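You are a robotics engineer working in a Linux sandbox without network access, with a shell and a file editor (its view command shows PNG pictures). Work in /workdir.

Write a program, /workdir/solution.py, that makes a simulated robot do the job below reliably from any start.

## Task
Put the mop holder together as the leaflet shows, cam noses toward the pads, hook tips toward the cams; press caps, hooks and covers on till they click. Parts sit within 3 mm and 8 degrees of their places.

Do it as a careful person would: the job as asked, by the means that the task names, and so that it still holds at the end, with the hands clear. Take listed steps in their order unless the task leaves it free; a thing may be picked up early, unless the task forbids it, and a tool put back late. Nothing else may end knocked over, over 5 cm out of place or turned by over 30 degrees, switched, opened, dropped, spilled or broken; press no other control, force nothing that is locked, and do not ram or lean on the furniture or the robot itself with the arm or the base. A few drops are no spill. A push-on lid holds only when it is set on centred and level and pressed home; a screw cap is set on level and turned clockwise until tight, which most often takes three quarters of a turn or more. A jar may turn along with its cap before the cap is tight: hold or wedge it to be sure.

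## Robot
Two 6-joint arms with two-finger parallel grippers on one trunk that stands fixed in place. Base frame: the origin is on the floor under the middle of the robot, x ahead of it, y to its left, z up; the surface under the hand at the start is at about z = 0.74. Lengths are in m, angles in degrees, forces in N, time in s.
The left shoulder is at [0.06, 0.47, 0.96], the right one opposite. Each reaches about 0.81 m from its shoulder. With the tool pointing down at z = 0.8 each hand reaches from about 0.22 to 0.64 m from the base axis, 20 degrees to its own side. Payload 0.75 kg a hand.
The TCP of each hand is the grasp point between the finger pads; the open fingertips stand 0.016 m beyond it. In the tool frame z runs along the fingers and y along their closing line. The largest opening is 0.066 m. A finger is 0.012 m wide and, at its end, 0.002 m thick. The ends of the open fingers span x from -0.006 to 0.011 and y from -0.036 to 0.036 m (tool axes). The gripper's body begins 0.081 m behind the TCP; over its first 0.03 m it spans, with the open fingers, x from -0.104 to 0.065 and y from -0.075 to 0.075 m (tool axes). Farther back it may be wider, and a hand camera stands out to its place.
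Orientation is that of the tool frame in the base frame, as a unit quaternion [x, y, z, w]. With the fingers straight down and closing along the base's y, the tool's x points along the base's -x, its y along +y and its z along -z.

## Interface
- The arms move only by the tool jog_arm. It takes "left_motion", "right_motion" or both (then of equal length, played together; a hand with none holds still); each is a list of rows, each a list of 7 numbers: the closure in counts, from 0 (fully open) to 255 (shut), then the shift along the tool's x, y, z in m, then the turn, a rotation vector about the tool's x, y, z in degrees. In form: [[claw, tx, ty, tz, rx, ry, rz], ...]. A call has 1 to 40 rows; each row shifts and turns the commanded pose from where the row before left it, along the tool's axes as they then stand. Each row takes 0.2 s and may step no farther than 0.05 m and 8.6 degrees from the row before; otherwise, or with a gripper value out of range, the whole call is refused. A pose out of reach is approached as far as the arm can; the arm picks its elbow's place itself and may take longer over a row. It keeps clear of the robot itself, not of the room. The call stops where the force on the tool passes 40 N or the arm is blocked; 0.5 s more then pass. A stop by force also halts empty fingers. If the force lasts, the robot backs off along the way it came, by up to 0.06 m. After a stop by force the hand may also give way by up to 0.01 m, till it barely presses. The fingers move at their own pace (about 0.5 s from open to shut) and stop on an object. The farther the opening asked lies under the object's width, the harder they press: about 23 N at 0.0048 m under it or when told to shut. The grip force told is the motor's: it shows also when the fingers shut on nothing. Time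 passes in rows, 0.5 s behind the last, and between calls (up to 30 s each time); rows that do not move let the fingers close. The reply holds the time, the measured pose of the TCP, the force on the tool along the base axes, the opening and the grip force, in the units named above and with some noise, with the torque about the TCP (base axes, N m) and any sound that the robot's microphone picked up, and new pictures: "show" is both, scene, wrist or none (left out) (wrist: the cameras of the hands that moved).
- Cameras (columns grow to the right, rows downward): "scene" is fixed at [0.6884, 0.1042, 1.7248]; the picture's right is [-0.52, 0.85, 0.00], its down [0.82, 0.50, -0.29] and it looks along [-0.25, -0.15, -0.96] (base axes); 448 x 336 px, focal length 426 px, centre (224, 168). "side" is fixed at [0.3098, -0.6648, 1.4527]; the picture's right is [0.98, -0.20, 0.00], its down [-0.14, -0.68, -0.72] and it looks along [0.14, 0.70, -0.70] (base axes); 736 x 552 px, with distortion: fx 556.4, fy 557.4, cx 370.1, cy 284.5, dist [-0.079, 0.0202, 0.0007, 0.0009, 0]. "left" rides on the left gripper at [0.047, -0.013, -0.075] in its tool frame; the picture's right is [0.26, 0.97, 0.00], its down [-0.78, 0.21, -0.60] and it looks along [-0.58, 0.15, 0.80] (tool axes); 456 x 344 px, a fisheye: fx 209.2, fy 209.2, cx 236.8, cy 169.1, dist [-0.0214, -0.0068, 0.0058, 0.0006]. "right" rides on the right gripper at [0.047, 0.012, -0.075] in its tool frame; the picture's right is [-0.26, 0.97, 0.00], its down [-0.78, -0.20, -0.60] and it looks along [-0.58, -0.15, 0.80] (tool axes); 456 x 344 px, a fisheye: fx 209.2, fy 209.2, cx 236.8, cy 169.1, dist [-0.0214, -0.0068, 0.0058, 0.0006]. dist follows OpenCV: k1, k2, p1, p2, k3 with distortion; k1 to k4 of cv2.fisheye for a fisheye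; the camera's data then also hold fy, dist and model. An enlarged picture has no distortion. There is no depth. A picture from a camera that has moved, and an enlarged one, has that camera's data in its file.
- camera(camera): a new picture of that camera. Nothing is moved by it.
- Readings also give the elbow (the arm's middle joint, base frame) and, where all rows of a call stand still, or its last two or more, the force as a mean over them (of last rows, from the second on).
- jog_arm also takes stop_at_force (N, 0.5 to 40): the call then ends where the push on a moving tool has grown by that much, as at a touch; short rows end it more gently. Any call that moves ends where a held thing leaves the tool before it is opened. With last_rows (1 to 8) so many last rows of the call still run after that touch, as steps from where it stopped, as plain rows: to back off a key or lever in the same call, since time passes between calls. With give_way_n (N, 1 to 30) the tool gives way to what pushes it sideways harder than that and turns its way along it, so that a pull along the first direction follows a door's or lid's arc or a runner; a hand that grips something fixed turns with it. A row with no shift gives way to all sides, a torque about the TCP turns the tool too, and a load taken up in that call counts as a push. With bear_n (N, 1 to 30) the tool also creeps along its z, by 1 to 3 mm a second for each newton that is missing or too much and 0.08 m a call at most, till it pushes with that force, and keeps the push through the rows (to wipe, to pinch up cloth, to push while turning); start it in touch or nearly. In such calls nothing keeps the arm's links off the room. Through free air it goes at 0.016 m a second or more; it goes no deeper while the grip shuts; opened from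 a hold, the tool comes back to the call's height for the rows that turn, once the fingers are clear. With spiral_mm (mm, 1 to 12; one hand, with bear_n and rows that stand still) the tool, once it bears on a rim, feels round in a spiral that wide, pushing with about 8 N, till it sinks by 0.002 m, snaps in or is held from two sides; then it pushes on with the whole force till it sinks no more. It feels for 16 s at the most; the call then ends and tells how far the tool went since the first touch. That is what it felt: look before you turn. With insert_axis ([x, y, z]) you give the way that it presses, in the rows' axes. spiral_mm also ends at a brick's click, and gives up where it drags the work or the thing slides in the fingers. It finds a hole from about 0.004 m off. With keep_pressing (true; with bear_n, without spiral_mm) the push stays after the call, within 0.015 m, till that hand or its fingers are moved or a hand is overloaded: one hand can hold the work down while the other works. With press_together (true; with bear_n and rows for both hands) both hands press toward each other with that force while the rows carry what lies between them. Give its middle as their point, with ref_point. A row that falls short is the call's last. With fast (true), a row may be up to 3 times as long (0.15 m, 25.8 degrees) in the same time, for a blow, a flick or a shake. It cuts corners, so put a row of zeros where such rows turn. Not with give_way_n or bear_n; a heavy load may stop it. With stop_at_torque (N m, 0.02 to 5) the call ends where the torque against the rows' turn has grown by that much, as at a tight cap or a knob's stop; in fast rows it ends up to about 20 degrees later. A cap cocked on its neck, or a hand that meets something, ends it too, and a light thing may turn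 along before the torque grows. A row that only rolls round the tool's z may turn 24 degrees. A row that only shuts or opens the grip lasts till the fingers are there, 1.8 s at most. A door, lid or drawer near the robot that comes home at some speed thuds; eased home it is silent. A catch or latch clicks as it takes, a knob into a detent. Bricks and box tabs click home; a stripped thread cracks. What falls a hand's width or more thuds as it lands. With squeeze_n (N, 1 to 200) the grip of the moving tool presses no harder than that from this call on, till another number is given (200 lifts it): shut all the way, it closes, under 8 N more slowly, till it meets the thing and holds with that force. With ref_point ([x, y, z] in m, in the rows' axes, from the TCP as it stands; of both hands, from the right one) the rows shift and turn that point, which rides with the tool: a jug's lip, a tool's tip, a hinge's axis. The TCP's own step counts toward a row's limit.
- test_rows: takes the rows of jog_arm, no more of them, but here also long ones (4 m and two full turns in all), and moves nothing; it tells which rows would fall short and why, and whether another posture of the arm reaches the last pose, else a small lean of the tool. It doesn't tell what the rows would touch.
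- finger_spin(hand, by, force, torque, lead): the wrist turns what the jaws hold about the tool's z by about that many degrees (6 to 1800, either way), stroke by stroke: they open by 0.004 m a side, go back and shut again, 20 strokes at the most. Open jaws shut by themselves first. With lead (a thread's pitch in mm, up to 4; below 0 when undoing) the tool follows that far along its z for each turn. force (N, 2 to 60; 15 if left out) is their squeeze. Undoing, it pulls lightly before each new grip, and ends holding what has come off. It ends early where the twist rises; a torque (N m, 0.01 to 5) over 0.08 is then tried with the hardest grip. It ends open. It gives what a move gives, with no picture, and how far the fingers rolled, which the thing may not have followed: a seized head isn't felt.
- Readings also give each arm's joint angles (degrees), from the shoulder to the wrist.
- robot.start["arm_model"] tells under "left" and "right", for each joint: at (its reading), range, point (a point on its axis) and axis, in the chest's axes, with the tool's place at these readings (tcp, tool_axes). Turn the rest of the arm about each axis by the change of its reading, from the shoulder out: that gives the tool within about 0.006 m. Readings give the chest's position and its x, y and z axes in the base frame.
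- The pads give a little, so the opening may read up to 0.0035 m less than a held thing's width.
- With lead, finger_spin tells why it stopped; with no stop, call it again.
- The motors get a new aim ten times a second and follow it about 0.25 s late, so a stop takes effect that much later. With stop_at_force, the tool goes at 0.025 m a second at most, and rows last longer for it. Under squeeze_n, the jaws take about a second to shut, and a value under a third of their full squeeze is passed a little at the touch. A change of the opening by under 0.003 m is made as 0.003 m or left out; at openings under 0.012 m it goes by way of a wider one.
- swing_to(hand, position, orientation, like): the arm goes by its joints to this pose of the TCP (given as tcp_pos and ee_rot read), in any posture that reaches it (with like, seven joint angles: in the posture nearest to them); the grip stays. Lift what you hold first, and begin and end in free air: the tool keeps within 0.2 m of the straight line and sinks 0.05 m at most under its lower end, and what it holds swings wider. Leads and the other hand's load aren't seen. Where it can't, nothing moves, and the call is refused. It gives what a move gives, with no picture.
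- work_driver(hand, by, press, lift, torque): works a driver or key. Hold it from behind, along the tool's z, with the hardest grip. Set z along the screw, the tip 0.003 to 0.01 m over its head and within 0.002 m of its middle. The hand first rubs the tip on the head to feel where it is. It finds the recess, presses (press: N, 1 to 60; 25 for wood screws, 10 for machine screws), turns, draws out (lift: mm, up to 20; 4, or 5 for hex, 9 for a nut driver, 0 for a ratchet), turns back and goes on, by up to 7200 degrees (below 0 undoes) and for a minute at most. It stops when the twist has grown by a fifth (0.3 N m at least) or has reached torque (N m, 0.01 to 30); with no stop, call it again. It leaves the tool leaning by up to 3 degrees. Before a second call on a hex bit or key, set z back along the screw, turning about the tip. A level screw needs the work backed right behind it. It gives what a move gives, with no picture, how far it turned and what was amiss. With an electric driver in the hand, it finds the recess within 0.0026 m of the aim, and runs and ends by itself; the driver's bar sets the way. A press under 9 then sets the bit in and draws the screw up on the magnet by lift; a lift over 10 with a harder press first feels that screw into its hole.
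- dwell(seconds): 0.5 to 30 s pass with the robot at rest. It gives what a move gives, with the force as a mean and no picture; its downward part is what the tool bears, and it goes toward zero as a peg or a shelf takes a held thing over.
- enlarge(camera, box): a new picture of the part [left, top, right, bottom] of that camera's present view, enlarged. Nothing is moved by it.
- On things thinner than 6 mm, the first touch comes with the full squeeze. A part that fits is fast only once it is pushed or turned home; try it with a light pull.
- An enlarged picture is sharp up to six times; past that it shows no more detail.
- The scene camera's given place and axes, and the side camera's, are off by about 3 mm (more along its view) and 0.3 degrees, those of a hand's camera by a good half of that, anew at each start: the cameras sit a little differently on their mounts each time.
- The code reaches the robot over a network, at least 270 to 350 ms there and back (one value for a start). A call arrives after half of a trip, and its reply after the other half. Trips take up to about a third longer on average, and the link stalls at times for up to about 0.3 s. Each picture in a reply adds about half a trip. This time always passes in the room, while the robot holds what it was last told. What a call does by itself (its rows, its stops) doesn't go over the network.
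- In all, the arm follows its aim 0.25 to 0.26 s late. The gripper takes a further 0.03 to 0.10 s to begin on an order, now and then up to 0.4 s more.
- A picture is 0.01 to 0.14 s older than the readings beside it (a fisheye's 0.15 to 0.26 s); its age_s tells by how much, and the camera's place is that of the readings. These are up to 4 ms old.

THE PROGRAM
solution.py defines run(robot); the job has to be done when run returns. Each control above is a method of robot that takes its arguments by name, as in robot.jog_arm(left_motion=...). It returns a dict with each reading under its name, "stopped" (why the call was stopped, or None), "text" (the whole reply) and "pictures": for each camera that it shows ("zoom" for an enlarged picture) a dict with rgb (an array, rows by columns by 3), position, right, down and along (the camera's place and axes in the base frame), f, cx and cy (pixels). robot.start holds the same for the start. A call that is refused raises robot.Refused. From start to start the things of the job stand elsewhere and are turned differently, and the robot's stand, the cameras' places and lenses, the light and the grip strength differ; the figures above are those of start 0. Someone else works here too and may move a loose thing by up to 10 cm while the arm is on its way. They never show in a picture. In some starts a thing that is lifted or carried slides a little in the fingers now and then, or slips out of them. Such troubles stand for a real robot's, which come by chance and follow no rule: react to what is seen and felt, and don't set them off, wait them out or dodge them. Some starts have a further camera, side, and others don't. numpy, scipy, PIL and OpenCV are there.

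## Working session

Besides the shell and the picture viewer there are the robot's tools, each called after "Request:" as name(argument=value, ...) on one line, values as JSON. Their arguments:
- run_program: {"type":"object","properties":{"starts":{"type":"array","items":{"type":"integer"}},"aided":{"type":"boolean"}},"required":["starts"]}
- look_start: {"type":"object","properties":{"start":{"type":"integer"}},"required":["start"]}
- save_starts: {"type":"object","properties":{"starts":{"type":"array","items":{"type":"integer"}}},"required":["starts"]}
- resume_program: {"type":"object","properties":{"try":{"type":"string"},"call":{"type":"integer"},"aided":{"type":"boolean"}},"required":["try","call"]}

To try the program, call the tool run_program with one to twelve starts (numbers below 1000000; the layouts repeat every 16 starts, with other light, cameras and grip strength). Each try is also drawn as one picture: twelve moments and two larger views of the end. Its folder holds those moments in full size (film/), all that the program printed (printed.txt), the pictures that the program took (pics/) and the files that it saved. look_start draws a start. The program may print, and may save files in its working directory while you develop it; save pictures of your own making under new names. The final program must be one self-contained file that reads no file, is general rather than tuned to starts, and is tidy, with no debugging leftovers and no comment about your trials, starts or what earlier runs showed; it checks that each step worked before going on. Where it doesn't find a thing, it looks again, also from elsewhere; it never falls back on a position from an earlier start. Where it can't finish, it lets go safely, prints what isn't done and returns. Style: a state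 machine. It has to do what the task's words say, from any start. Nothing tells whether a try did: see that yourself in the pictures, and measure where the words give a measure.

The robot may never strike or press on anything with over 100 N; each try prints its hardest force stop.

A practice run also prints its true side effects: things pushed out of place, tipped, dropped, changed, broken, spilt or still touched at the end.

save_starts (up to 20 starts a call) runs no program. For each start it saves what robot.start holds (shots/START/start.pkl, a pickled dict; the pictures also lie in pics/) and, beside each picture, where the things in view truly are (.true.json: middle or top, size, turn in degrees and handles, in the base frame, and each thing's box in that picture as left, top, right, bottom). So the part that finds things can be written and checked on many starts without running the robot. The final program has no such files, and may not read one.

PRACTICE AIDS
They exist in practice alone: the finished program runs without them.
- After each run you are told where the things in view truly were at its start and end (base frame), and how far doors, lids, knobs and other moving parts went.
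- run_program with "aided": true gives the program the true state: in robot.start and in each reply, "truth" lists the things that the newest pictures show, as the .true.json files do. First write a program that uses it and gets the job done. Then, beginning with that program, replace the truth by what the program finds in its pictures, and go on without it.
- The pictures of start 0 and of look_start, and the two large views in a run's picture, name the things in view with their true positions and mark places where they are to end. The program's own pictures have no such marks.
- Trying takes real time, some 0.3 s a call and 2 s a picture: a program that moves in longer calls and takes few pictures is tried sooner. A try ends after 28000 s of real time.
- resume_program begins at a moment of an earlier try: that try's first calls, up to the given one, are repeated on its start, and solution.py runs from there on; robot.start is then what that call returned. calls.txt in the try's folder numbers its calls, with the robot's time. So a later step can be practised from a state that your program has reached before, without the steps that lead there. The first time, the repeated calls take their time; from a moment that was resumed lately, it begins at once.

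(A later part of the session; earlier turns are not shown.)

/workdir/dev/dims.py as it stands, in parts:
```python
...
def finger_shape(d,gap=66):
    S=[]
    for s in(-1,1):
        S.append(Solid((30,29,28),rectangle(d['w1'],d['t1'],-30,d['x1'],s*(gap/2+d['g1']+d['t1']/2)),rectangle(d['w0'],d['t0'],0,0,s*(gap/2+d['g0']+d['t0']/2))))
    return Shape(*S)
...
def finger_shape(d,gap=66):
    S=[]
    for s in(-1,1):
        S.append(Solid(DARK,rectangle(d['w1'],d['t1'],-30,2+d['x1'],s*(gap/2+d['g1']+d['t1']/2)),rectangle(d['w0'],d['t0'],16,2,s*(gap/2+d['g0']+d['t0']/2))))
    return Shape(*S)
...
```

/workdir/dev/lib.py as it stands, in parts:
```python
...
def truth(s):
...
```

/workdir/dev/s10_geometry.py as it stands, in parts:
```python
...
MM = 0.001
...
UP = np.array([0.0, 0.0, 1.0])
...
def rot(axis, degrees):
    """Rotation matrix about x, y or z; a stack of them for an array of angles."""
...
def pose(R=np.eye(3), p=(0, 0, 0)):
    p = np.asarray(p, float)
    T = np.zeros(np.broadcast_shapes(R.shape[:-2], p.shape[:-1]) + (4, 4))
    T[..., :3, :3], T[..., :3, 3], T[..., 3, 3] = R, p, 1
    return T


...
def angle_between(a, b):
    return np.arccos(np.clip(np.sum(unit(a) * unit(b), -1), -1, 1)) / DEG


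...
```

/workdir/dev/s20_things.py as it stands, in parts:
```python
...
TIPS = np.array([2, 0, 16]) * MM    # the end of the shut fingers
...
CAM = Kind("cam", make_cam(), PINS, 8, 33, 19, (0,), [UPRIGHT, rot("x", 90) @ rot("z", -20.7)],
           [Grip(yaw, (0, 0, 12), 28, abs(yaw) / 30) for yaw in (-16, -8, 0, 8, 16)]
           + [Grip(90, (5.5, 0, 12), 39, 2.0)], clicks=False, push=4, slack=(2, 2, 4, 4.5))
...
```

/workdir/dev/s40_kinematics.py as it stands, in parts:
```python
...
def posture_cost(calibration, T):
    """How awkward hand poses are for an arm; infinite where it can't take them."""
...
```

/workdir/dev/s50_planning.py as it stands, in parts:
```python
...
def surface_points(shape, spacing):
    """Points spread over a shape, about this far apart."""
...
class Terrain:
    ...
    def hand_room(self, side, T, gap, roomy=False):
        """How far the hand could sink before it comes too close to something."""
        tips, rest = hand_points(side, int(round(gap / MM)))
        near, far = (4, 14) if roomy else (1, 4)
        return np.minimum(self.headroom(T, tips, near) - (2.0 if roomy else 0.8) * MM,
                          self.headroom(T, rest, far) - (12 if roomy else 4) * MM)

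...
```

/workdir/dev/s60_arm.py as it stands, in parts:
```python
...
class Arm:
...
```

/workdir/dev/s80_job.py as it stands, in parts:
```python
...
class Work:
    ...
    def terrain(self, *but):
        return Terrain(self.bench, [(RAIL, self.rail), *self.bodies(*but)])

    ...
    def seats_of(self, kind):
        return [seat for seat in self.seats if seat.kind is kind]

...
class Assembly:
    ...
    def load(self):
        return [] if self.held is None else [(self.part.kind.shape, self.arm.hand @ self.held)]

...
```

View /tmp/a.png

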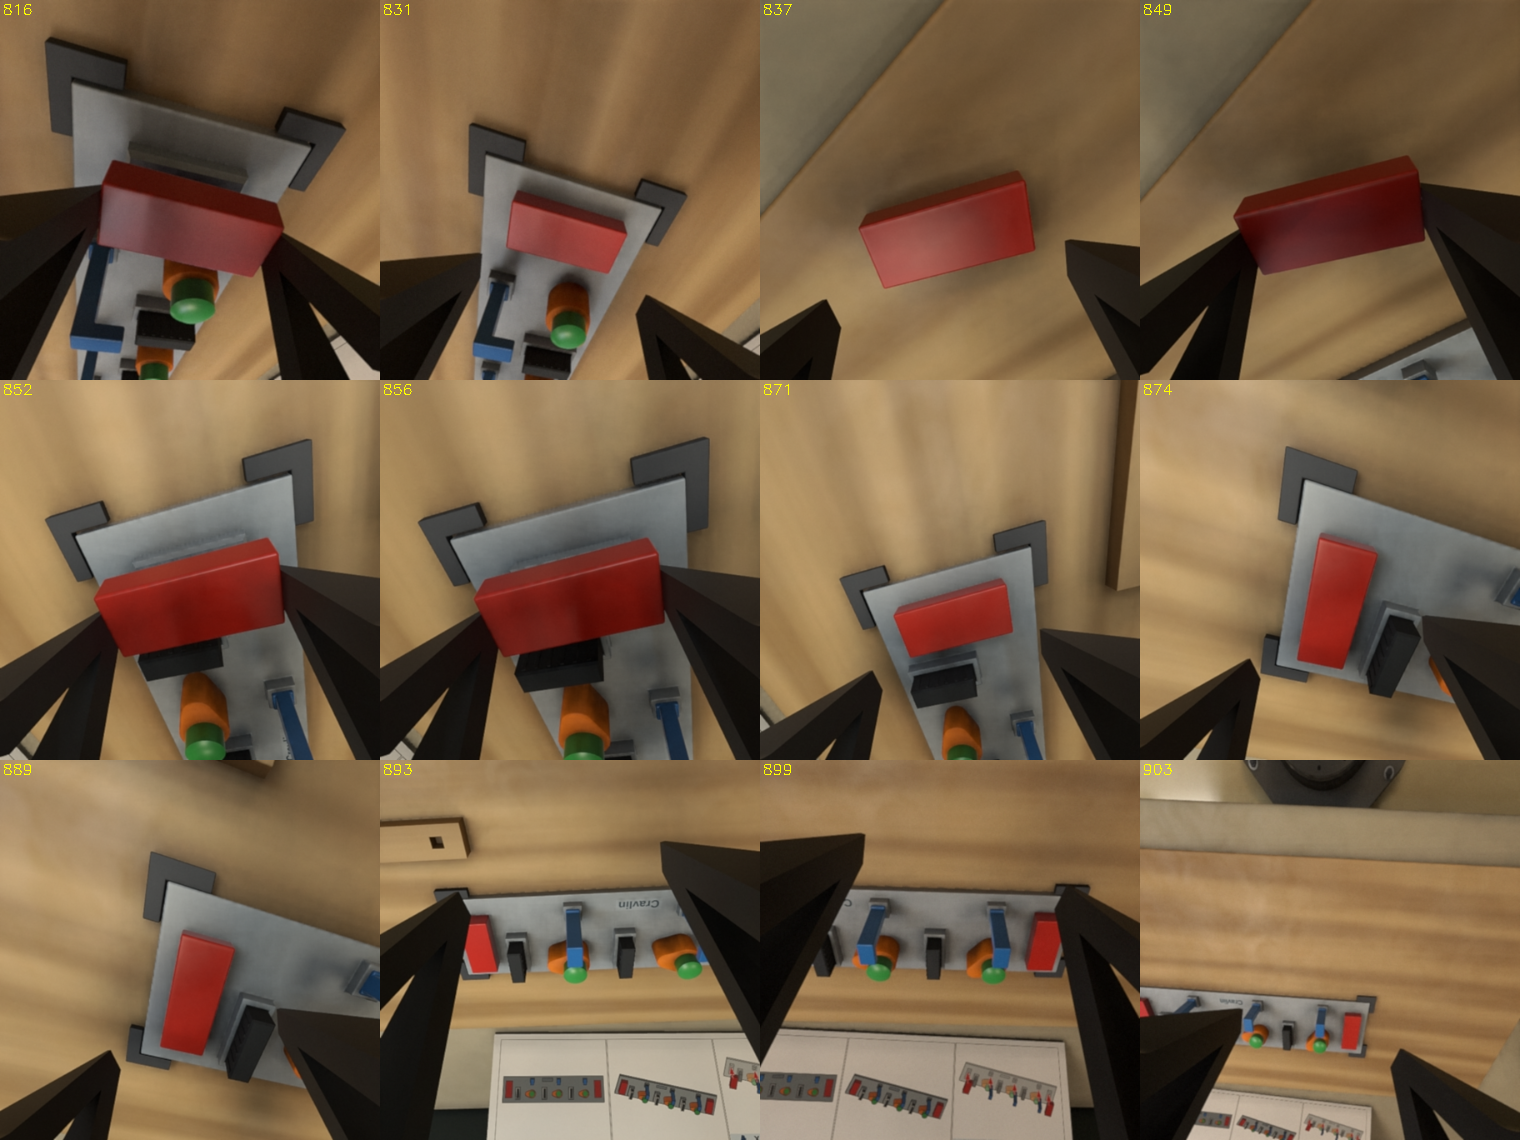

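```bash
cd /workdir; cat dev/lib.py dev/snap.py dev/res.py dev/build.sh dev/final.sh dev/faults4.py; cat dev/s40_kinematics.py; ls dev shots | head -150 | tr '\n' ' '
```

```text
import glob,json,pickle,time,os,sys
trace=lambda *a,**k:None
for f in sorted(glob.glob('/workdir/dev/s[0-9]*_*.py')): exec(compile(open(f).read(),f,'exec'))
from util import load,save,montage
np.set_printoptions(precision=2,suppress=True,linewidth=200)
U=np.array([1000]*3+[1/DEG]*3)
NAMES={'grip cam':CAM,'grip pad':PAD,'cam cap':CAP,'tool hook':HOOK,'screw cover':COVER}
def truth(s):
    T={}
    for c in ['scene','side','left','right']:
        for x in json.load(open(f'/workdir/shots/{s}/pics/000_{c}.true.json'))['things']:
            if x['name'] in NAMES: T[(x['name'],tuple(x['centre']))]=x
    h=max([k[1] for k in T if k[0]=='tool hook'],key=lambda c:c[1])
    rail=pose(rot('z',-90),(h[0]+0.095,h[1]+0.18,0.749));out=[]
    for x in T.values():
        k=NAMES[x['name']];R=rot('z',x['yaw'])
        if x['tilt']>60: R=R@rot('y',90)
        out.append((k,pose(R,x['centre']-R@k.shape.centre),x))
    return rail,out
def overlay(view,bodies,others=(),k=2):
    im=cv2.resize(np.clip(view.rgb,0,255).astype(np.uint8),None,fx=k,fy=k,interpolation=cv2.INTER_CUBIC)
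    for i,(s,T) in enumerate(bodies):
        e=visible_edges(view,s,T,list(others)+[b for j,b in enumerate(bodies) if j!=i],5)
        for p in e.pixels: cv2.circle(im,tuple(((p*k+(k-1)/2)*16).round().astype(int)),10,(255,0,255) if s is RAIL else (0,255,255),-1,cv2.LINE_AA,4)
    return im
def readlog(run):
    d=glob.glob(f'/workdir/runs/{run}*')[0]
    L=pickle.load(open(d+'/log.pkl','rb'))
    return L
def pic(p):
    p=dict(p);p['rgb']=cv2.imdecode(p['rgb'],1);return p
def pics(L): return [(e['call'],c,pic(p)) for e in L if 'r' in e for c,p in e['r']['pictures'].items()]
def mkview(rgb,T,focal,middle):
    v=View(dict(rgb=rgb,right=T[:3,0],down=T[:3,1],along=T[:3,2],position=T[:3,3],f=focal[0],cx=middle[0]+.5,cy=middle[1]+.5));return v
def crop(view,bodies,point,half=45,size=270,others=()):
    k=max(1,int(round(size/2/half)));im=overlay(view,bodies,others,k);u=view.project(np.asarray(point))*k
    return cv2.resize(cv2.getRectSubPix(im,(2*half*k,2*half*k),(float(u[0]),float(u[1]))),(size,size),interpolation=cv2.INTER_AREA)
from lib import *
import io,base64,zlib
def restore(text):
    class Un(pickle.Unpickler):
        def persistent_load(s,p): return globals()[p[1]] if p[0]=='global' else None
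    return Un(io.BytesIO(zlib.decompress(base64.b64decode(text)))).load()
def snaps(run,state=None): return [(e['call'],restore(e['text'])[0]) for e in readlog(run) if e['tag']=='snap' and state in(None,e['state'])]
# res.py RUN call [experiment.py] : solution.py that restores the state at that call; experiment(job, state) or go on
import sys,pickle,glob,os
d=glob.glob(f'/workdir/runs/{sys.argv[1]}*')[0];c=int(sys.argv[2])
S=[e for e in pickle.load(open(d+'/log.pkl','rb')) if e['tag']=='snap' and e['call']==c]
e=S[0 if os.environ.get('FIRST') else -1];print([x['state'] for x in S])
os.system('sh /workdir/dev/build.sh')
x=open(sys.argv[3]).read() if len(sys.argv)>3 else ''
open('/workdir/solution.py','a').write('''
def go_on(job, state, until=lambda job, state: False):
    while state is not None and not until(job, state): state = job.step(state)
    return state
def experiment(job, state):
    go_on(job, state); job.finish()
'''+x+f'''
def _run(robot):
    job, state = _restore({e["text"]!r}, robot)
    _STATE['call'] = {c}
    experiment(job, getattr(job, state))
''')
cd /workdir/dev; cat s[0-9]*_*.py $1 rec.py > ../solution.py; python3 -m py_compile ../solution.py; python3 -m pyflakes ../solution.py 2>/dev/null
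cd /workdir/dev; cat s[0-9]*_*.py | grep -v '^ *trace(' > ../solution.py; python3 -m py_compile ../solution.py; awk 'length>120' ../solution.py; grep -n "trace" ../solution.py


# ---- development only: cams that are found turned, and a board that is found shifted ----
_FAULT = dict(rng=np.random.default_rng(), turned={}, shifts=0, n=0)
_choose = Assembly.choose
def choose(self):
    rng, work, F = _FAULT['rng'], self.work, _FAULT
    if F['n'] == 0:
        cams = rng.random() < 0.6
        for seat, when in zip(rng.permutation(work.seats_of(CAM)), [PAD, CAP] if cams else []):
            angle = rng.choice([-1, 1]) * rng.uniform(25, 150 if when is PAD else 110)
            seat.T = seat.T @ pose(rot('z', angle)); F['turned'][seat] = (when, angle)
        F['at'] = [] if cams else [int(rng.integers(4, 12)), int(rng.integers(16, 24))]; F['sizes'] = list(rng.permutation([14, 30]))
    F['n'] += 1
    for seat, (when, angle) in list(F['turned'].items()):
        if not work.free_seats(when):
            seat.T = seat.T @ pose(rot('z', -angle)); del F['turned'][seat]
            trace('DROP turned', angle=float(angle), x=float(apply(inv(work.rail), seat.T[:3, 3])[0] * 1000))
    if F['n'] in F['at']:
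        size = F['sizes'].pop()
        T = work.bench @ pose(rot('z', rng.normal() * size / 14), rot('z', rng.uniform(0, 360))[:, 0] * size * MM * (1, 0.6, 1))
        trace('DROP shifted', change=to_twist(inv(work.bench) @ T))
        work.move_board(T); work.move_rail(T); self.rail_checked = False
    return _choose(self)
Assembly.choose = choose


# ---------------------------------------------------------------------------
# The arm's geometry, and how the hand's true pose differs from its readings
# ---------------------------------------------------------------------------

UPPER_ARM = np.array([0.0595, 0.0, 0.3])
FOREARM, WRIST_TO_TCP = 0.3, 0.1997
STRAIGHT_ELBOW = np.arctan2(UPPER_ARM[0], UPPER_ARM[2]) / DEG
JOINT_LOW = np.array([-100, -60, 17, -110, 10, -168])
JOINT_HIGH = np.array([110, 68, 160, 110, 122, 168])


class Chain:
    """One arm as its motors read it. Joints are in degrees; all methods take stacks, too."""

    def __init__(self, side, shoulder):
        self.shoulder = shoulder
        self.signs = np.where([1, 0, 0, 1, 0, 1], 1.0 if side == "right" else -1.0, 1.0)

    def frames(self, joints):
        """Poses of the elbow, the wrist and the tool."""
        q = np.moveaxis(joints * self.signs, -1, 0)
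        elbow = pose(rot("z", q[0]) @ rot("y", q[1]), self.shoulder) @ pose(rot("y", q[2]), UPPER_ARM)
        wrist = elbow @ pose(rot("z", q[3]) @ rot("y", q[4]) @ rot("z", q[5]), FOREARM * UP)
        return elbow, wrist, wrist @ pose(p=WRIST_TO_TCP * UP)

    def tool(self, joints):
        return self.frames(joints)[2]

    def lean_axis(self, point):
        """The axis about which a hand at this point leans to reach farther."""
        return unit(np.cross(point - self.shoulder, UP))

    def joints(self, T):
        """Joints for a tool pose; out of reach, the arm points straight at it."""
        x, y, z = np.moveaxis(T[..., :3, 3] - WRIST_TO_TCP * T[..., :3, 2] - self.shoulder, -1, 0)
        upper = np.linalg.norm(UPPER_ARM)
        cosine = (x * x + y * y + z * z - upper ** 2 - FOREARM ** 2) / (2 * upper * FOREARM)
        bend = np.arccos(np.clip(cosine, -1, 1))
        lag = np.arctan2(FOREARM * np.sin(bend), upper + FOREARM * np.cos(bend))
        waist = np.arctan2(y, x) / DEG
        shoulder = (np.arctan2(np.hypot(x, y), z) - lag) / DEG - STRAIGHT_ELBOW
        elbow = bend / DEG + STRAIGHT_ELBOW
        W = rot("y", -shoulder - elbow) @ rot("z", -waist) @ T[..., :3, :3]
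        wrist = [np.arctan2(W[..., 1, 2], W[..., 0, 2]), np.arccos(np.clip(W[..., 2, 2], -1, 1)),
                 np.arctan2(W[..., 2, 1], -W[..., 2, 0])]
        return np.stack([waist, shoulder, elbow] + [a / DEG for a in wrist], -1) * self.signs


class Calibration:
    """Kalman estimate of the errors of joint zeros, joint scales, the arm's base and its tool."""

    def __init__(self, chain):
        self.chain = chain
        self.values = np.zeros(24)
        deviations = np.r_[1, 1, 1, 2.5, 2.5, 2.5, [0.004] * 6,
                           [5 * MM] * 3, [0.4 * DEG] * 3, [2 * MM] * 3, [0.5 * DEG] * 3]
        self.covariance = np.diag(deviations ** 2)

    def hand(self, joints, values=None):
        zero, scale, base, tool = np.split(self.values if values is None else values, 4)
        return from_twist(base) @ self.chain.tool(joints * (1 + scale) + zero) @ from_twist(tool)

    def joints(self, T):
        zero, scale, base, tool = np.split(self.values, 4)
        return (self.chain.joints(inv(from_twist(base)) @ T @ inv(from_twist(tool))) - zero) / (1 + scale)

    def _jacobian(self, joints):
        moved = np.array([self.hand(joints, self.values + step) for step in np.eye(24) * 1e-6])
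        return to_twist(inv(self.hand(joints)) @ moved).T / 1e-6

    def doubt(self, joints):
        """Covariance of the hand's predicted pose, as a twist in its own frame."""
        H = self._jacobian(joints)
        return H @ self.covariance @ H.T

    def loosen(self, base=0.0, tool=0.0):
        self.covariance[12:18, 12:18] += base
        self.covariance[18:, 18:] += tool

    def learn(self, joints, seen, covariance):
        H = self._jacobian(joints)
        gain = self.covariance @ H.T @ np.linalg.inv(H @ self.covariance @ H.T + covariance)
        self.values = self.values + gain @ to_twist(inv(self.hand(joints)) @ seen)
        self.covariance = self.covariance - gain @ H @ self.covariance
        self.covariance = (self.covariance + self.covariance.T) / 2


def within_limits(joints, margin=0.0):
    return np.all((joints >= JOINT_LOW + margin) & (joints <= JOINT_HIGH - margin), -1)


def posture_cost(calibration, T):
    """How awkward hand poses are for an arm; infinite where it can't take them."""
    q = calibration.joints(T)
    lean = angle_between(T[..., :3, 2], -UP)
    cost = (lean / 35) ** 2 + (np.maximum(50 - q[..., 2], 0) / 16) ** 2
    cost += (np.maximum(q[..., 1] - 58, 0) / 6) ** 2 + (np.maximum(30 - q[..., 4], 0) / 12) ** 2
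    cost += (q[..., 5] / 250) ** 2 + (np.maximum(np.abs(q[..., 5]) - 150, 0) / 12) ** 2
    return np.where(within_limits(q) & (lean < 62), cost, np.inf)
dev: at.py b0.py b1.py b1b.py b2.py b3.py b4.py b5.py b6.py b7.py b8.py b9.py bak14 bak15 bak20 bak22 bak23 bak24 bak27 bak28 bak30 bak33 bak34 build.sh cal1.pkl calls.py d1.py d2.py d3.py d4.py d5.py d6.py d7.py dims.py drops.py e10.py e11.py e6.py e8.py e9.py ed.py ev.sh faults.py faults2.py faults3.py faults4.py ff.py final.sh h1.py h2.py h3.py h4.py j1.py j10.py j2.py j3.py j4.py j5.py j6.py j7.py j8.py j8b.py j8c.py j8d.py j9.py jj.py jumps.py k0.py kin.py lib.py m1.py m2.py m3.py m4.py m5.py m6.py m7.py m8.py m9.py old_s80.txt p1.py p2.py p3.py p_tmp.py q1.py q10.py q11.py q12.py q13.py q2.py q3.py q4.py q5.py q6.py q7.py q8.py q9.py rail.pkl railx.py rec.py replay.py res.py rp.py s10_geometry.py s20_things.py s30_view.py s40_kinematics.py s50_planning.py s60_arm.py s70_seeing.py s80_job.py show.py snap.py snaps.py t1.py t2.py t3.py t4.py tc.py tilts.py tr.sh tt.py tw.sh util.py v1.py v2.py v3.py v4.py v5.py v6.py v7.py v8.py x1.py x2.py x3.py x4.py  shots: 0 1 10 11 12 13 14 15 2 3 4 
```

```bash
cd /workdir; sed -n 1,135p dev/s10_geometry.py; cat dev/recorder.py 2>/dev/null | head -70
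```

```text
"""Puts the mop holder together in the leaflet's order: cams and pads, caps, then hooks and covers.

The rail and the parts are found by fitting their shapes to pictures, and each picture of the rail also
corrects where the hand is thought to be. The job itself is the state machine Assembly, at the end.
"""

import contextlib
import functools
import itertools
from dataclasses import dataclass, field, replace

import cv2
import numpy as np
from scipy.spatial.transform import Rotation

MM = 0.001
DEG = np.pi / 180
UP = np.array([0.0, 0.0, 1.0])


# ---------------------------------------------------------------------------
# Poses: 4 x 4 matrices. A twist is a shift followed by a rotation vector.
# ---------------------------------------------------------------------------

def rot(axis, degrees):
    """Rotation matrix about x, y or z; a stack of them for an array of angles."""
    angle = np.asarray(degrees, float) * DEG
    i = "xyz".index(axis)
    j, k = (i + 1) % 3, (i + 2) % 3
    R = np.zeros(angle.shape + (3, 3))
    R[..., i, i] = 1
    R[..., j, j] = R[..., k, k] = np.cos(angle)
    R[..., k, j] = np.sin(angle)
    R[..., j, k] = -np.sin(angle)
    return R


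def pose(R=np.eye(3), p=(0, 0, 0)):
    p = np.asarray(p, float)
    T = np.zeros(np.broadcast_shapes(R.shape[:-2], p.shape[:-1]) + (4, 4))
    T[..., :3, :3], T[..., :3, 3], T[..., 3, 3] = R, p, 1
    return T


def inv(T):
    return np.linalg.inv(T)


def apply(T, points):
    return np.asarray(points) @ T[:3, :3].T + T[:3, 3]


def shifted(T, shift):
    return pose(p=shift) @ T


def unit(v):
    return v / np.maximum(np.linalg.norm(v, axis=-1, keepdims=True), 1e-12)


def from_twist(twist):
    return pose(Rotation.from_rotvec(twist[3:]).as_matrix(), twist[:3])


def to_twist(T):
    return np.concatenate([T[..., :3, 3], Rotation.from_matrix(T[..., :3, :3]).as_rotvec()], -1)


def steps_through(poses):
    return to_twist(inv(poses[:-1]) @ poses[1:])


def sizes(twists):
    """The length of each twist's shift and the angle of its turn."""
    return np.linalg.norm(twists.reshape(-1, 2, 3), axis=2)


def poses_between(start, end, shift=15 * MM):
    """Poses that lead from start to end in even steps of at most this shift and 5 degrees."""
    twist = to_twist(inv(start) @ end)
    shares = np.linspace(0, 1, 2 + int(np.max(sizes(twist) / (shift, 5 * DEG))))[1:]
    return np.array([start @ from_twist(share * twist) for share in shares])


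def angle_between(a, b):
    return np.arccos(np.clip(np.sum(unit(a) * unit(b), -1), -1, 1)) / DEG


def heading(T):
    return np.arctan2(T[1, 0], T[0, 0]) / DEG


def spread(mm, degrees):
    """Covariance of a twist, from the standard deviations of its shift and its turn."""
    return np.diag(np.r_[np.ones(3) * mm * MM, np.ones(3) * degrees * DEG] ** 2)


def adjoint(T):
    """Carries a twist from the frame T into the frame in which T is given."""
    A = np.zeros((6, 6))
    A[:3, :3] = A[3:, 3:] = T[:3, :3]
    A[:3, 3:] = np.cross(T[:3, 3], T[:3, :3].T).T
    return A


# ---------------------------------------------------------------------------
# Shapes: unions of convex solids, for ray casting, edge fitting and clearances
# ---------------------------------------------------------------------------

def rectangle(width, depth, z, x=0.0, y=0.0):
    corners = ((1, 1), (-1, 1), (-1, -1), (1, -1))
    return np.array([(x + i * width / 2, y + j * depth / 2, z) for i, j in corners]) * MM


def circle(diameter, z, x=0.0, y=0.0, angles=np.arange(0, 360, 15)):
    r = diameter / 2
    return np.array([(x + r * np.cos(a), y + r * np.sin(a), z) for a in angles * DEG]) * MM


class Solid:
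    """A convex solid lofted through rising rings of points, less an optional convex hole."""

    def __init__(self, colour, *rings, hole=None):
        self.colour, self.hole = np.array(colour, float), hole
        low, high = np.array(rings[:-1]), np.array(rings[1:])
        self.rings = rings = np.array(rings)
        self.points = rings.reshape(-1, 3)
        self.centre = self.points.mean(0)
        self.radius = np.linalg.norm(self.points - self.centre, axis=1).max()
        walls = unit(np.cross(np.roll(low, -1, 1) - low, high - low))
        lid = np.tile(UP, (1, rings.shape[1], 1))
        self.normals = np.vstack([walls.reshape(-1, 3), -UP, UP])
        self.offsets = np.r_[np.sum(walls * low, -1).ravel(), -rings[0, 0, 2], rings[-1, 0, 2]]
        around = (rings, np.roll(rings, -1, 1), np.vstack([-lid, walls]), np.vstack([walls, lid]))
        upward = (low, high, np.roll(walls, 1, 1), walls)
```

```bash
cd /workdir/dev; cat >> s50_planning.py <<'E'


def touching_poses(R, flanks, depth=7 * MM):
    """Hand poses, turned by R, whose shut fingertips reach down beside top edges. Each flank's x points out of it."""
    ends = surface_points(finger_shape(0), 2 * MM) @ R.T
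    lowest = ends[:, 2].min()
    ends = ends[ends[:, 2] < lowest + depth] * (1, 1, 0) + (lowest + depth) * UP
    gaps = flanks[:, :3, 0] @ ends.T
    weights = np.exp((gaps.min(1, keepdims=True) - gaps) / (0.3 * MM))
    return pose(R, flanks[:, :3, 3] - weights @ ends / weights.sum(1, keepdims=True))


def plan_nudge(arms, terrain, seat, turn):
    """The arm and hand poses that push a turned cam's nose back, or as far back as there is room; or None."""
    side, run_up = np.sign(turn), 5
    turns = side * np.arange(0, abs(turn) + 4 * run_up, 4)[::-1]
    flanks = seat @ pose(rot("z", turns)) @ pose(rot("z", side * 65), np.array([20.3, side * 7.1, 23.7]) * MM)
    bearing, lean, spin = np.mgrid[0:360:20, 2:60:7, 0:360:20].reshape(3, -1)
    R = rot("z", bearing) @ rot("y", 180 - lean) @ rot("z", spin)
    costs = np.array([posture_cost(arm.calibration, pose(R, flanks[0, :3, 3] - R @ TIPS)) for arm in arms])
    least, best = np.inf, None
    for a, r in zip(*np.unravel_index(np.argsort(costs, None), costs.shape)):
        if costs[a, r] >= least:
            break
        arm, hands = arms[a], touching_poses(R[r], flanks)
        cost = posture_cost(arm.calibration, hands) + 3 * (terrain.hand_room(arm.side, hands, 0, roomy=True) < 0)
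        cost[terrain.hand_room(arm.side, hands, 0) < 0] = np.inf
        cost = (np.maximum.accumulate(cost) + np.abs(turns) / 4)[run_up + 1:]
        if cost.min() < least:
            least, best = cost.min(), (arm, hands[:run_up + 2 + cost.argmin()])
    return best
E
cat > n1.py <<'E'
from lib import *
class Rb: pass
for s in map(int,sys.argv[1:]):
    rb=Rb(); rb.start=pickle.load(open(f'/workdir/shots/{s}/start.pkl','rb'))
    arms=[Arm(rb,'left'),Arm(rb,'right')]
    rail,_=truth(s); w=Work(rail)
    for x in w.seats: x.filled=True
    print(s,rail[:2,3]*1000)
    for seat in w.seats_of(CAM):
        seat.filled=False; ter=w.terrain(); seat.filled=True; out=[]; t0=time.time()
        for turn in (-179,-140,-100,-60,-30,-10,10,30,60,100,140,179):
            p=plan_nudge(arms,ter,seat.T,turn)
            if p is None: out.append(f'{turn}:  NONE'); continue
            n=len(np.arange(0,abs(turn)+20,4)); left=(n-len(p[1]))*4
            roomy=(ter.hand_room(p[0].side,p[1],0,roomy=True)>=0).all()
            out.append(f'{turn}>{left} {p[0].side[0]}{angle_between(p[1][0][:3,2],-UP):.0f}{"" if roomy else "*"}')
        print('  ',' | '.join(out),f'{(time.time()-t0)/12:.1f}s')
E
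export OMP_NUM_THREADS=1; (python3 n1.py 0 1 2 3 4 5 6 7 > /tmp/n1a.txt &) ; python3 n1.py 8 9 10 11 12 13 14 15 > /tmp/n1b.txt; sleep 20; cat /tmp/n1a.txt /tmp/n1b.txt
```

```text
Still running in the background as job /tmp/bash_jobs.1000/768696b21d97 (pid 3634).
```

```bash
sleep 240; cat /tmp/n1a.txt /tmp/n1b.txt; ps aux | grep n1.py | head
```

```text
agent     3659  0.0  0.0   4320  2660 ?        S    21:18   0:00 grep n1.py
```

```bash
pkill -f n1.py; cd /workdir/dev; cp bak34/s50_planning.py s50_planning.py; cat >> s50_planning.py <<'E'


def touching(R, edge, depth=7 * MM):
    """Hand poses, turned by R, whose shut fingertips reach down beside a top edge. Its x points outward."""
    ends = np.vstack([np.linspace(*finger.rings, 30)[16:] for finger in finger_shape(0).solids]).reshape(-1, 3)
    ends = ends @ R.transpose(0, 2, 1)
    level = ends[..., 2].min(1, keepdims=True) + depth
    gaps = np.where(ends[..., 2] < level, ends @ edge[:3, 0], np.inf)
    weights = np.exp((gaps.min(1, keepdims=True) - gaps) / (0.3 * MM))[..., None]
    ends[..., 2] = level
    return pose(R, edge[:3, 3] - (weights * ends).sum(1) / weights.sum(1))


def plan_nudge(arms, terrain, seat, turn):
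    """The arm and hand poses that push a turned cam's nose back, as far as there is room for it; or None."""
    side, run_up = np.sign(turn), 5
    turns = side * np.arange(0, abs(turn) + 4 * run_up, 4)[::-1]
    edges = seat @ pose(rot("z", turns)) @ pose(rot("z", side * 65), np.array([20.3, side * 7.1, 23.7]) * MM)
    bearing, lean, spin = np.mgrid[0:360:20, 2:60:7, 0:360:20].reshape(3, -1)
    options = []
    for arm in arms:
        R, cost = rot("z", bearing) @ rot("y", 180 - lean) @ rot("z", spin), np.zeros(len(lean))
        for count, (left, edge) in enumerate(zip(np.abs(turns), edges), 1):
            hands = touching(R, edge)
            now = posture_cost(arm.calibration, hands)
            for roomy, more in ((False, np.inf), (True, 3)):
                fit = np.isfinite(now)
                now[fit] += np.where(terrain.hand_room(arm.side, hands[fit], 0, roomy) < 0, more, 0)
            R, cost = R[np.isfinite(now)], np.maximum(cost, now)[np.isfinite(now)]
            if len(R) and count > run_up + 1:
                options.append((cost.min() + left / 4, arm, R[[cost.argmin()]], edges[:count]))
    if not options:
        return None
    _, arm, R, edges = min(options, key=lambda option: option[0])
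    return arm, np.vstack([touching(R, edge) for edge in edges])
E
export OMP_NUM_THREADS=1; (timeout 500 python3 -u n1.py 0 1 2 3 4 5 6 7 > /tmp/n1a.txt 2>&1 &) ; timeout 500 python3 -u n1.py 8 9 10 11 12 13 14 15 > /tmp/n1b.txt; sleep 10; cat /tmp/n1a.txt /tmp/n1b.txt
```

```text
0 [515. -55.]
   -179>76 l37 | -140>76 l37 | -100>76 l37 | -60:  NONE | -30>0 r37* | -10>0 r37* | 10>0 r44* | 30>8 l23* | 60>8 l23* | 100>8 l23* | 140>8 l23* | 179>8 l23* 0.2s
   -179>88 l37* | -140>88 l37* | -100>76 l37* | -60:  NONE | -30>0 r37* | -10>0 r30 | 10>0 r23 | 30>0 r23 | 60>0 r30* | 100>44 r30* | 140>92 l30* | 179>88 l30* 0.1s
   -179>92 r23* | -140>92 r23* | -100>84 r2* | -60:  NONE | -30>0 r30* | -10>0 r30 | 10>0 r9 | 30>0 r9 | 60>0 r16 | 100>0 r9* | 140>0 r9* | 179>48 r23* 0.2s
1 [515. -55.]
   -179>76 l37 | -140>76 l37 | -100>76 l37 | -60:  NONE | -30>0 r37* | -10>0 r37* | 10>0 r44* | 30>8 l23* | 60>8 l23* | 100>8 l23* | 140>8 l23* | 179>8 l23* 0.2s
   -179>88 l37* | -140>88 l37* | -100>76 l37* | -60:  NONE | -30>0 r37* | -10>0 r30 | 10>0 r23 | 30>0 r23 | 60>0 r30* | 100>44 r30* | 140>92 l30* | 179>88 l30* 0.1s
   -179>92 r23* | -140>92 r23* | -100>84 r2* | -60:  NONE | -30>0 r30* | -10>0 r30 | 10>0 r9 | 30>0 r9 | 60>0 r16 | 100>0 r9* | 140>0 r9* | 179>48 r23* 0.2s
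2 [565. -55.]
   -179>72 l30* | -140>72 l30* | -100>72 l30* | -60:  NONE | -30>16 r44* | -10>0 r44* | 10:  NONE | 30:  NONE | 60>40 l51* | 100>40 l51* | 140>40 l51* | 179>40 l51* 0.1s
   -179>136 l44* | -140>100 l37* | -100>80 l37* | -60:  NONE | -30>0 r37* | -10>0 r30* | 10>0 r30 | 30>0 r37* | 60:  NONE | 100:  NONE | 140>108 l44* | 179>132 l37* 0.1s
   -179>112 r30* | -140>112 r30* | -100:  NONE | -60:  NONE | -30>0 r30* | -10>0 r30 | 10>0 r16 | 30>0 r23 | 60>0 r23* | 100>44 r30* | 140>92 r23* | 179:  NONE 0.1s
3 [515.  95.]
   -179>76 l37 | -140>76 l37 | -100>76 l37 | -60:  NONE | -30>16 l44* | -10>0 l9* | 10>0 l2 | 30>0 l2 | 60>0 l9 | 100>0 l9 | 140>8 l23 | 179>0 l9* 0.4s
   -179>76 l16* | -140>72 l30* | -100>72 l30* | -60:  NONE | -30>16 r44* | -10>0 l51* | 10>0 l16* | 30>0 l16* | 60>0 l16* | 100>0 l16* | 140>0 l16* | 179>0 l16* 0.2s
   -179>84 l23* | -140>80 l23* | -100>72 l37* | -60:  NONE | -30>0 r37* | -10>0 r23* | 10>0 r30 | 30>0 r37 | 60>0 r37* | 100>36 l37* | 140>48 l30* | 179>48 l30* 0.1s
4 [565. -55.]
   -179>72 l30* | -140>72 l30* | -100>72 l30* | -60:  NONE | -30>16 r44* | -10>0 r44* | 10:  NONE | 30:  NONE | 60>40 l51* | 100>40 l51* | 140>40 l51* | 179>40 l51* 0.1s
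   -179>136 l44* | -140>100 l37* | -100>80 l37* | -60:  NONE | -30>0 r37* | -10>0 r30* | 10>0 r30 | 30>0 r37* | 60:  NONE | 100:  NONE | 140>108 l44* | 179>132 l37* 0.1s
   -179>112 r30* | -140>112 r30* | -100:  NONE | -60:  NONE | -30>0 r30* | -10>0 r30 | 10>0 r16 | 30>0 r23 | 60>0 r23* | 100>44 r30* | 140>92 r23* | 179:  NONE 0.1s
5 [515. -55.]
   -179>76 l37 | -140>76 l37 | -100>76 l37 | -60:  NONE | -30>0 r37* | -10>0 r37* | 10>0 r44* | 30>8 l23* | 60>8 l23* | 100>8 l23* | 140>8 l23* | 179>8 l23* 0.2s
   -179>88 l37* | -140>88 l37* | -100>76 l37* | -60:  NONE | -30>0 r37* | -10>0 r30 | 10>0 r23 | 30>0 r23 | 60>0 r30* | 100>44 r30* | 140>92 l30* | 179>88 l30* 0.1s
   -179>92 r23* | -140>92 r23* | -100>84 r2* | -60:  NONE | -30>0 r30* | -10>0 r30 | 10>0 r9 | 30>0 r9 | 60>0 r16 | 100>0 r9* | 140>0 r9* | 179>48 r23* 0.2s
6 [515.  45.]
   -179>76 l37 | -140>76 l37 | -100>76 l37 | -60:  NONE | -30>24 l37* | -10>0 l9* | 10>0 l9 | 30>0 l16 | 60>0 l9* | 100>0 l9* | 140>0 l9* | 179>0 l9* 0.4s
   -179>80 l16* | -140>76 l16* | -100>72 l37* | -60:  NONE | -30>0 r37* | -10>0 r37* | 10>0 r44* | 30>8 l23* | 60>8 l23* | 100>8 l23* | 140>8 l23* | 179>8 l23* 0.1s
   -179>88 l37* | -140>88 l37* | -100>76 l37* | -60:  NONE | -30>0 r37* | -10>0 r30 | 10>0 r23 | 30>0 r23 | 60>0 r30* | 100>44 r30* | 140>92 l30* | 179>88 l30* 0.1s
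7 [515.  45.]
   -179>76 l37 | -140>76 l37 | -100>76 l37 | -60:  NONE | -30>24 l37* | -10>0 l9* | 10>0 l9 | 30>0 l16 | 60>0 l9* | 100>0 l9* | 140>0 l9* | 179>0 l9* 0.3s
   -179>80 l16* | -140>76 l16* | -100>72 l37* | -60:  NONE | -30>0 r37* | -10>0 r37* | 10>0 r44* | 30>8 l23* | 60>8 l23* | 100>8 l23* | 140>8 l23* | 179>8 l23* 0.1s
   -179>88 l37* | -140>88 l37* | -100>76 l37* | -60:  NONE | -30>0 r37* | -10>0 r30 | 10>0 r23 | 30>0 r23 | 60>0 r30* | 100>44 r30* | 140>92 l30* | 179>88 l30* 0.1s
8 [515. -55.]
   -179>76 l37 | -140>76 l37 | -100>76 l37 | -60:  NONE | -30>0 r37* | -10>0 r37* | 10>0 r44* | 30>8 l23* | 60>8 l23* | 100>8 l23* | 140>8 l23* | 179>8 l23* 0.2s
   -179>88 l37* | -140>88 l37* | -100>76 l37* | -60:  NONE | -30>0 r37* | -10>0 r30 | 10>0 r23 | 30>0 r23 | 60>0 r30* | 100>44 r30* | 140>92 l30* | 179>88 l30* 0.1s
   -179>92 r23* | -140>92 r23* | -100>84 r2* | -60:  NONE | -30>0 r30* | -10>0 r30 | 10>0 r9 | 30>0 r9 | 60>0 r16 | 100>0 r9* | 140>0 r9* | 179>48 r23* 0.2s
9 [465.  45.]
   -179>76 l37 | -140>76 l37 | -100>76 l37 | -60:  NONE | -30>16 l44* | -10>0 l9* | 10>0 l2 | 30>0 l2 | 60>0 l9 | 100>0 l9 | 140>4 l23 | 179>0 l30 0.5s
   -179>72 l30* | -140>72 l30* | -100>72 l30* | -60:  NONE | -30>0 r37* | -10>0 r30 | 10>0 r30 | 30>0 l16* | 60>0 l16* | 100>0 l16* | 140>0 l16* | 179>0 l16* 0.2s
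   -179>80 l23* | -140>80 l23* | -100>72 l37* | -60:  NONE | -30>0 r37* | -10>0 r30 | 10>0 r16 | 30>0 r16 | 60>0 r23 | 100>0 r23* | 140>48 l30* | 179>48 l30* 0.1s
10 [565. -55.]
   -179>72 l30* | -140>72 l30* | -100>72 l30* | -60:  NONE | -30>16 r44* | -10>0 r44* | 10:  NONE | 30:  NONE | 60>40 l51* | 100>40 l51* | 140>40 l51* | 179>40 l51* 0.1s
   -179>136 l44* | -140>100 l37* | -100>80 l37* | -60:  NONE | -30>0 r37* | -10>0 r30* | 10>0 r30 | 30>0 r37* | 60:  NONE | 100:  NONE | 140>108 l44* | 179>132 l37* 0.1s
   -179>112 r30* | -140>112 r30* | -100:  NONE | -60:  NONE | -30>0 r30* | -10>0 r30 | 10>0 r16 | 30>0 r23 | 60>0 r23* | 100>44 r30* | 140>92 r23* | 179:  NONE 0.1s
11 [515. -55.]
   -179>76 l37 | -140>76 l37 | -100>76 l37 | -60:  NONE | -30>0 r37* | -10>0 r37* | 10>0 r44* | 30>8 l23* | 60>8 l23* | 100>8 l23* | 140>8 l23* | 179>8 l23* 0.2s
   -179>88 l37* | -140>88 l37* | -100>76 l37* | -60:  NONE | -30>0 r37* | -10>0 r30 | 10>0 r23 | 30>0 r23 | 60>0 r30* | 100>44 r30* | 140>92 l30* | 179>88 l30* 0.1s
   -179>92 r23* | -140>92 r23* | -100>84 r2* | -60:  NONE | -30>0 r30* | -10>0 r30 | 10>0 r9 | 30>0 r9 | 60>0 r16 | 100>0 r9* | 140>0 r9* | 179>48 r23* 0.2s
12 [ 465. -105.]
   -179>76 l37 | -140>76 l37 | -100>76 l37 | -60:  NONE | -30>0 r37* | -10>0 r30 | 10>0 r23 | 30>0 r23 | 60>0 r30* | 100>8 l23* | 140>8 l23* | 179>8 l23* 0.2s
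   -179>88 l37* | -140>88 l37* | -100>76 l37* | -60:  NONE | -30>0 r30* | -10>0 r30 | 10>0 r9 | 30>0 r9 | 60>0 r16 | 100>0 r16 | 140>0 r9* | 179>48 r23* 0.2s
   -179>76 r16* | -140>76 r16* | -100>76 r16* | -60:  NONE | -30>0 r30* | -10>0 r30 | 10>0 r9 | 30>0 r9 | 60>0 r9 | 100>0 r9 | 140>0 r2* | 179>0 r9* 0.3s
13 [515.  45.]
   -179>76 l37 | -140>76 l37 | -100>76 l37 | -60:  NONE | -30>24 l37* | -10>0 l9* | 10>0 l9 | 30>0 l16 | 60>0 l9* | 100>0 l9* | 140>0 l9* | 179>0 l9* 0.4s
   -179>80 l16* | -140>76 l16* | -100>72 l37* | -60:  NONE | -30>0 r37* | -10>0 r37* | 10>0 r44* | 30>8 l23* | 60>8 l23* | 100>8 l23* | 140>8 l23* | 179>8 l23* 0.1s
   -179>88 l37* | -140>88 l37* | -100>76 l37* | -60:  NONE | -30>0 r37* | -10>0 r30 | 10>0 r23 | 30>0 r23 | 60>0 r30* | 100>44 r30* | 140>92 l30* | 179>88 l30* 0.1s
14 [ 465. -105.]
   -179>76 l37 | -140>76 l37 | -100>76 l37 | -60:  NONE | -30>0 r37* | -10>0 r30 | 10>0 r23 | 30>0 r23 | 60>0 r30* | 100>8 l23* | 140>8 l23* | 179>8 l23* 0.2s
   -179>88 l37* | -140>88 l37* | -100>76 l37* | -60:  NONE | -30>0 r30* | -10>0 r30 | 10>0 r9 | 30>0 r9 | 60>0 r16 | 100>0 r16 | 140>0 r9* | 179>48 r23* 0.2s
   -179>76 r16* | -140>76 r16* | -100>76 r16* | -60:  NONE | -30>0 r30* | -10>0 r30 | 10>0 r9 | 30>0 r9 | 60>0 r9 | 100>0 r9 | 140>0 r2* | 179>0 r9* 0.3s
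15 [515.  -5.]
   -179>76 l37 | -140>76 l37 | -100>76 l37 | -60:  NONE | -30>16 r44* | -10>0 l51* | 10>0 l16* | 30>0 l16* | 60>0 l16* | 100>0 l16* | 140>0 l16* | 179>0 l16* 0.3s
   -179>84 l23* | -140>80 l23* | -100>72 l37* | -60:  NONE | -30>0 r37* | -10>0 r23* | 10>0 r30 | 30>0 r37* | 60>36 l37* | 100>36 l37* | 140>48 l30* | 179>48 l30* 0.1s
   -179>112 r30* | -140>88 l37* | -100>84 l37* | -60:  NONE | -30>0 r30* | -10>0 r30 | 10>0 r16 | 30>0 r16 | 60>0 r23 | 100>0 r23* | 140>92 r23* | 179>132 l37* 0.1s
```

```bash
cd /workdir; grep -B1 -H "BAD SEAT.*cam" runs/0{1,2,3}*/trace.txt | grep review | grep -v "^runs/029\|^runs/03[12]" | cut -c1-220 | head -60
```

```text
runs/025_start147/trace.txt- 222  339s     review kind=cam o0.98 s0.99 v0.92 misfit=[0.3 0.7 0.2 17.4] rival=-0.01
runs/025_start150/trace.txt- 576  850s     review kind=cam o0.94 s1.00 v0.91 misfit=[0.4 0.3 0.5 5.3] rival=-0.01
runs/025_start150/trace.txt- 589  874s     review kind=cam o0.95 s1.00 v0.91 misfit=[0.7 0.5 0.8 4.9] rival=-0.01
runs/025_start150/trace.txt- 706 1088s     review kind=cam o0.64 s0.08 v0.90 misfit=[0.4 0.4 0.2 0.3] rival=0.13
runs/025_start150/trace.txt- 706 1088s     review kind=cam o0.89 s0.97 v0.93 misfit=[9.3 3.2 1.1 1.2] rival=0.79
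runs/026_start162/trace.txt- 138  227s     review kind=cam o0.96 s0.98 v0.92 misfit=[0.7 0.3 0.3 12.8] rival=0.00
runs/026_start164/trace.txt- 177  284s     review kind=cam o0.97 s0.99 v0.90 misfit=[1.2 0.0 0.5 15.0] rival=0.01
runs/026_start166/trace.txt- 770 1210s     review kind=cam o0.79 s0.95 v0.47 misfit=[0.5 0.3 0.3 7.1] rival=-0.03
runs/026_start168/trace.txt-  78  124s     review kind=cam o0.98 s0.99 v0.91 misfit=[0.5 0.6 0.2 11.8] rival=-0.00
runs/026_start168/trace.txt- 100  160s     review kind=cam o0.96 s0.99 v0.91 misfit=[0.4 0.1 0.3 5.0] rival=0.00
runs/026_start168/trace.txt- 230  347s     review kind=cam o0.98 s0.97 v0.89 misfit=[1.2 0.1 0.1 7.7] rival=-0.00
runs/026_start172/trace.txt- 237  355s     review kind=cam o0.95 s0.99 v0.89 misfit=[0.4 0.5 0.1 11.0] rival=0.00
runs/027_start179/trace.txt- 468  721s     review kind=cam o0.86 s0.85 v0.74 misfit=[0.5 0.6 0.4 6.0] rival=0.03
runs/028_start211/trace.txt- 702 1065s     review kind=cam o0.87 s1.00 v0.52 misfit=[0.3 0.4 0.2 20.5] rival=-0.05
runs/028_start211/trace.txt- 731 1116s     review kind=cam o0.85 s0.86 v0.63 misfit=[0.2 0.3 0.3 4.6] rival=0.02
runs/028_start215/trace.txt- 299  464s     review kind=cam o0.64 s0.57 v0.91 misfit=[0.3 0.2 0.2 1.2] rival=0.01
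runs/028_start221/trace.txt- 484  722s     review kind=cam o0.87 s0.98 v0.75 misfit=[0.1 0.1 0.4 11.6] rival=-0.01
runs/030_start246/trace.txt- 305  466s     review kind=cam o0.61 s0.95 v0.89 misfit=[0.2 0.6 0.2 1.3] rival=0.00
runs/030_start247/trace.txt- 321  526s     review kind=cam o0.97 s1.00 v0.87 misfit=[0.3 0.3 0.5 21.5] rival=0.00
runs/030_start247/trace.txt- 327  542s     review kind=cam o0.39 s0.12 v0.83 misfit=[1.3 2.8 9.9 6.0] rival=0.10
runs/030_start247/trace.txt- 327  542s     review kind=cam o0.95 s1.00 v0.91 misfit=[0.2 0.6 0.5 14.3] rival=0.00
runs/030_start247/trace.txt- 816 1327s     review kind=cam o0.84 s0.97 v0.52 misfit=[0.5 0.0 0.2 9.6] rival=0.01
runs/030_start249/trace.txt- 465  724s     review kind=cam o0.86 s0.95 v0.75 misfit=[0.5 0.1 0.6 5.5] rival=0.02
runs/030_start249/trace.txt- 465  724s     review kind=cam o0.85 s0.94 v0.72 misfit=[0.3 0.4 0.3 6.0] rival=-0.01
runs/033_start304/trace.txt- 480  726s     review kind=cam o0.82 s0.96 v0.73 misfit=[0.3 0.5 0.4 4.6] rival=0.01
runs/033_start307/trace.txt- 330  487s     review kind=cam o0.94 s1.00 v0.90 misfit=[0.6 0.4 0.1 22.6] rival=0.00
runs/033_start307/trace.txt- 486  734s     review kind=cam o0.83 s0.84 v0.76 misfit=[0.3 0.7 0.2 13.4] rival=0.02
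runs/033_start309/trace.txt- 801 1211s     review kind=cam o0.84 s0.97 v0.53 misfit=[0.2 0.1 0.2 9.3] rival=-0.02
```

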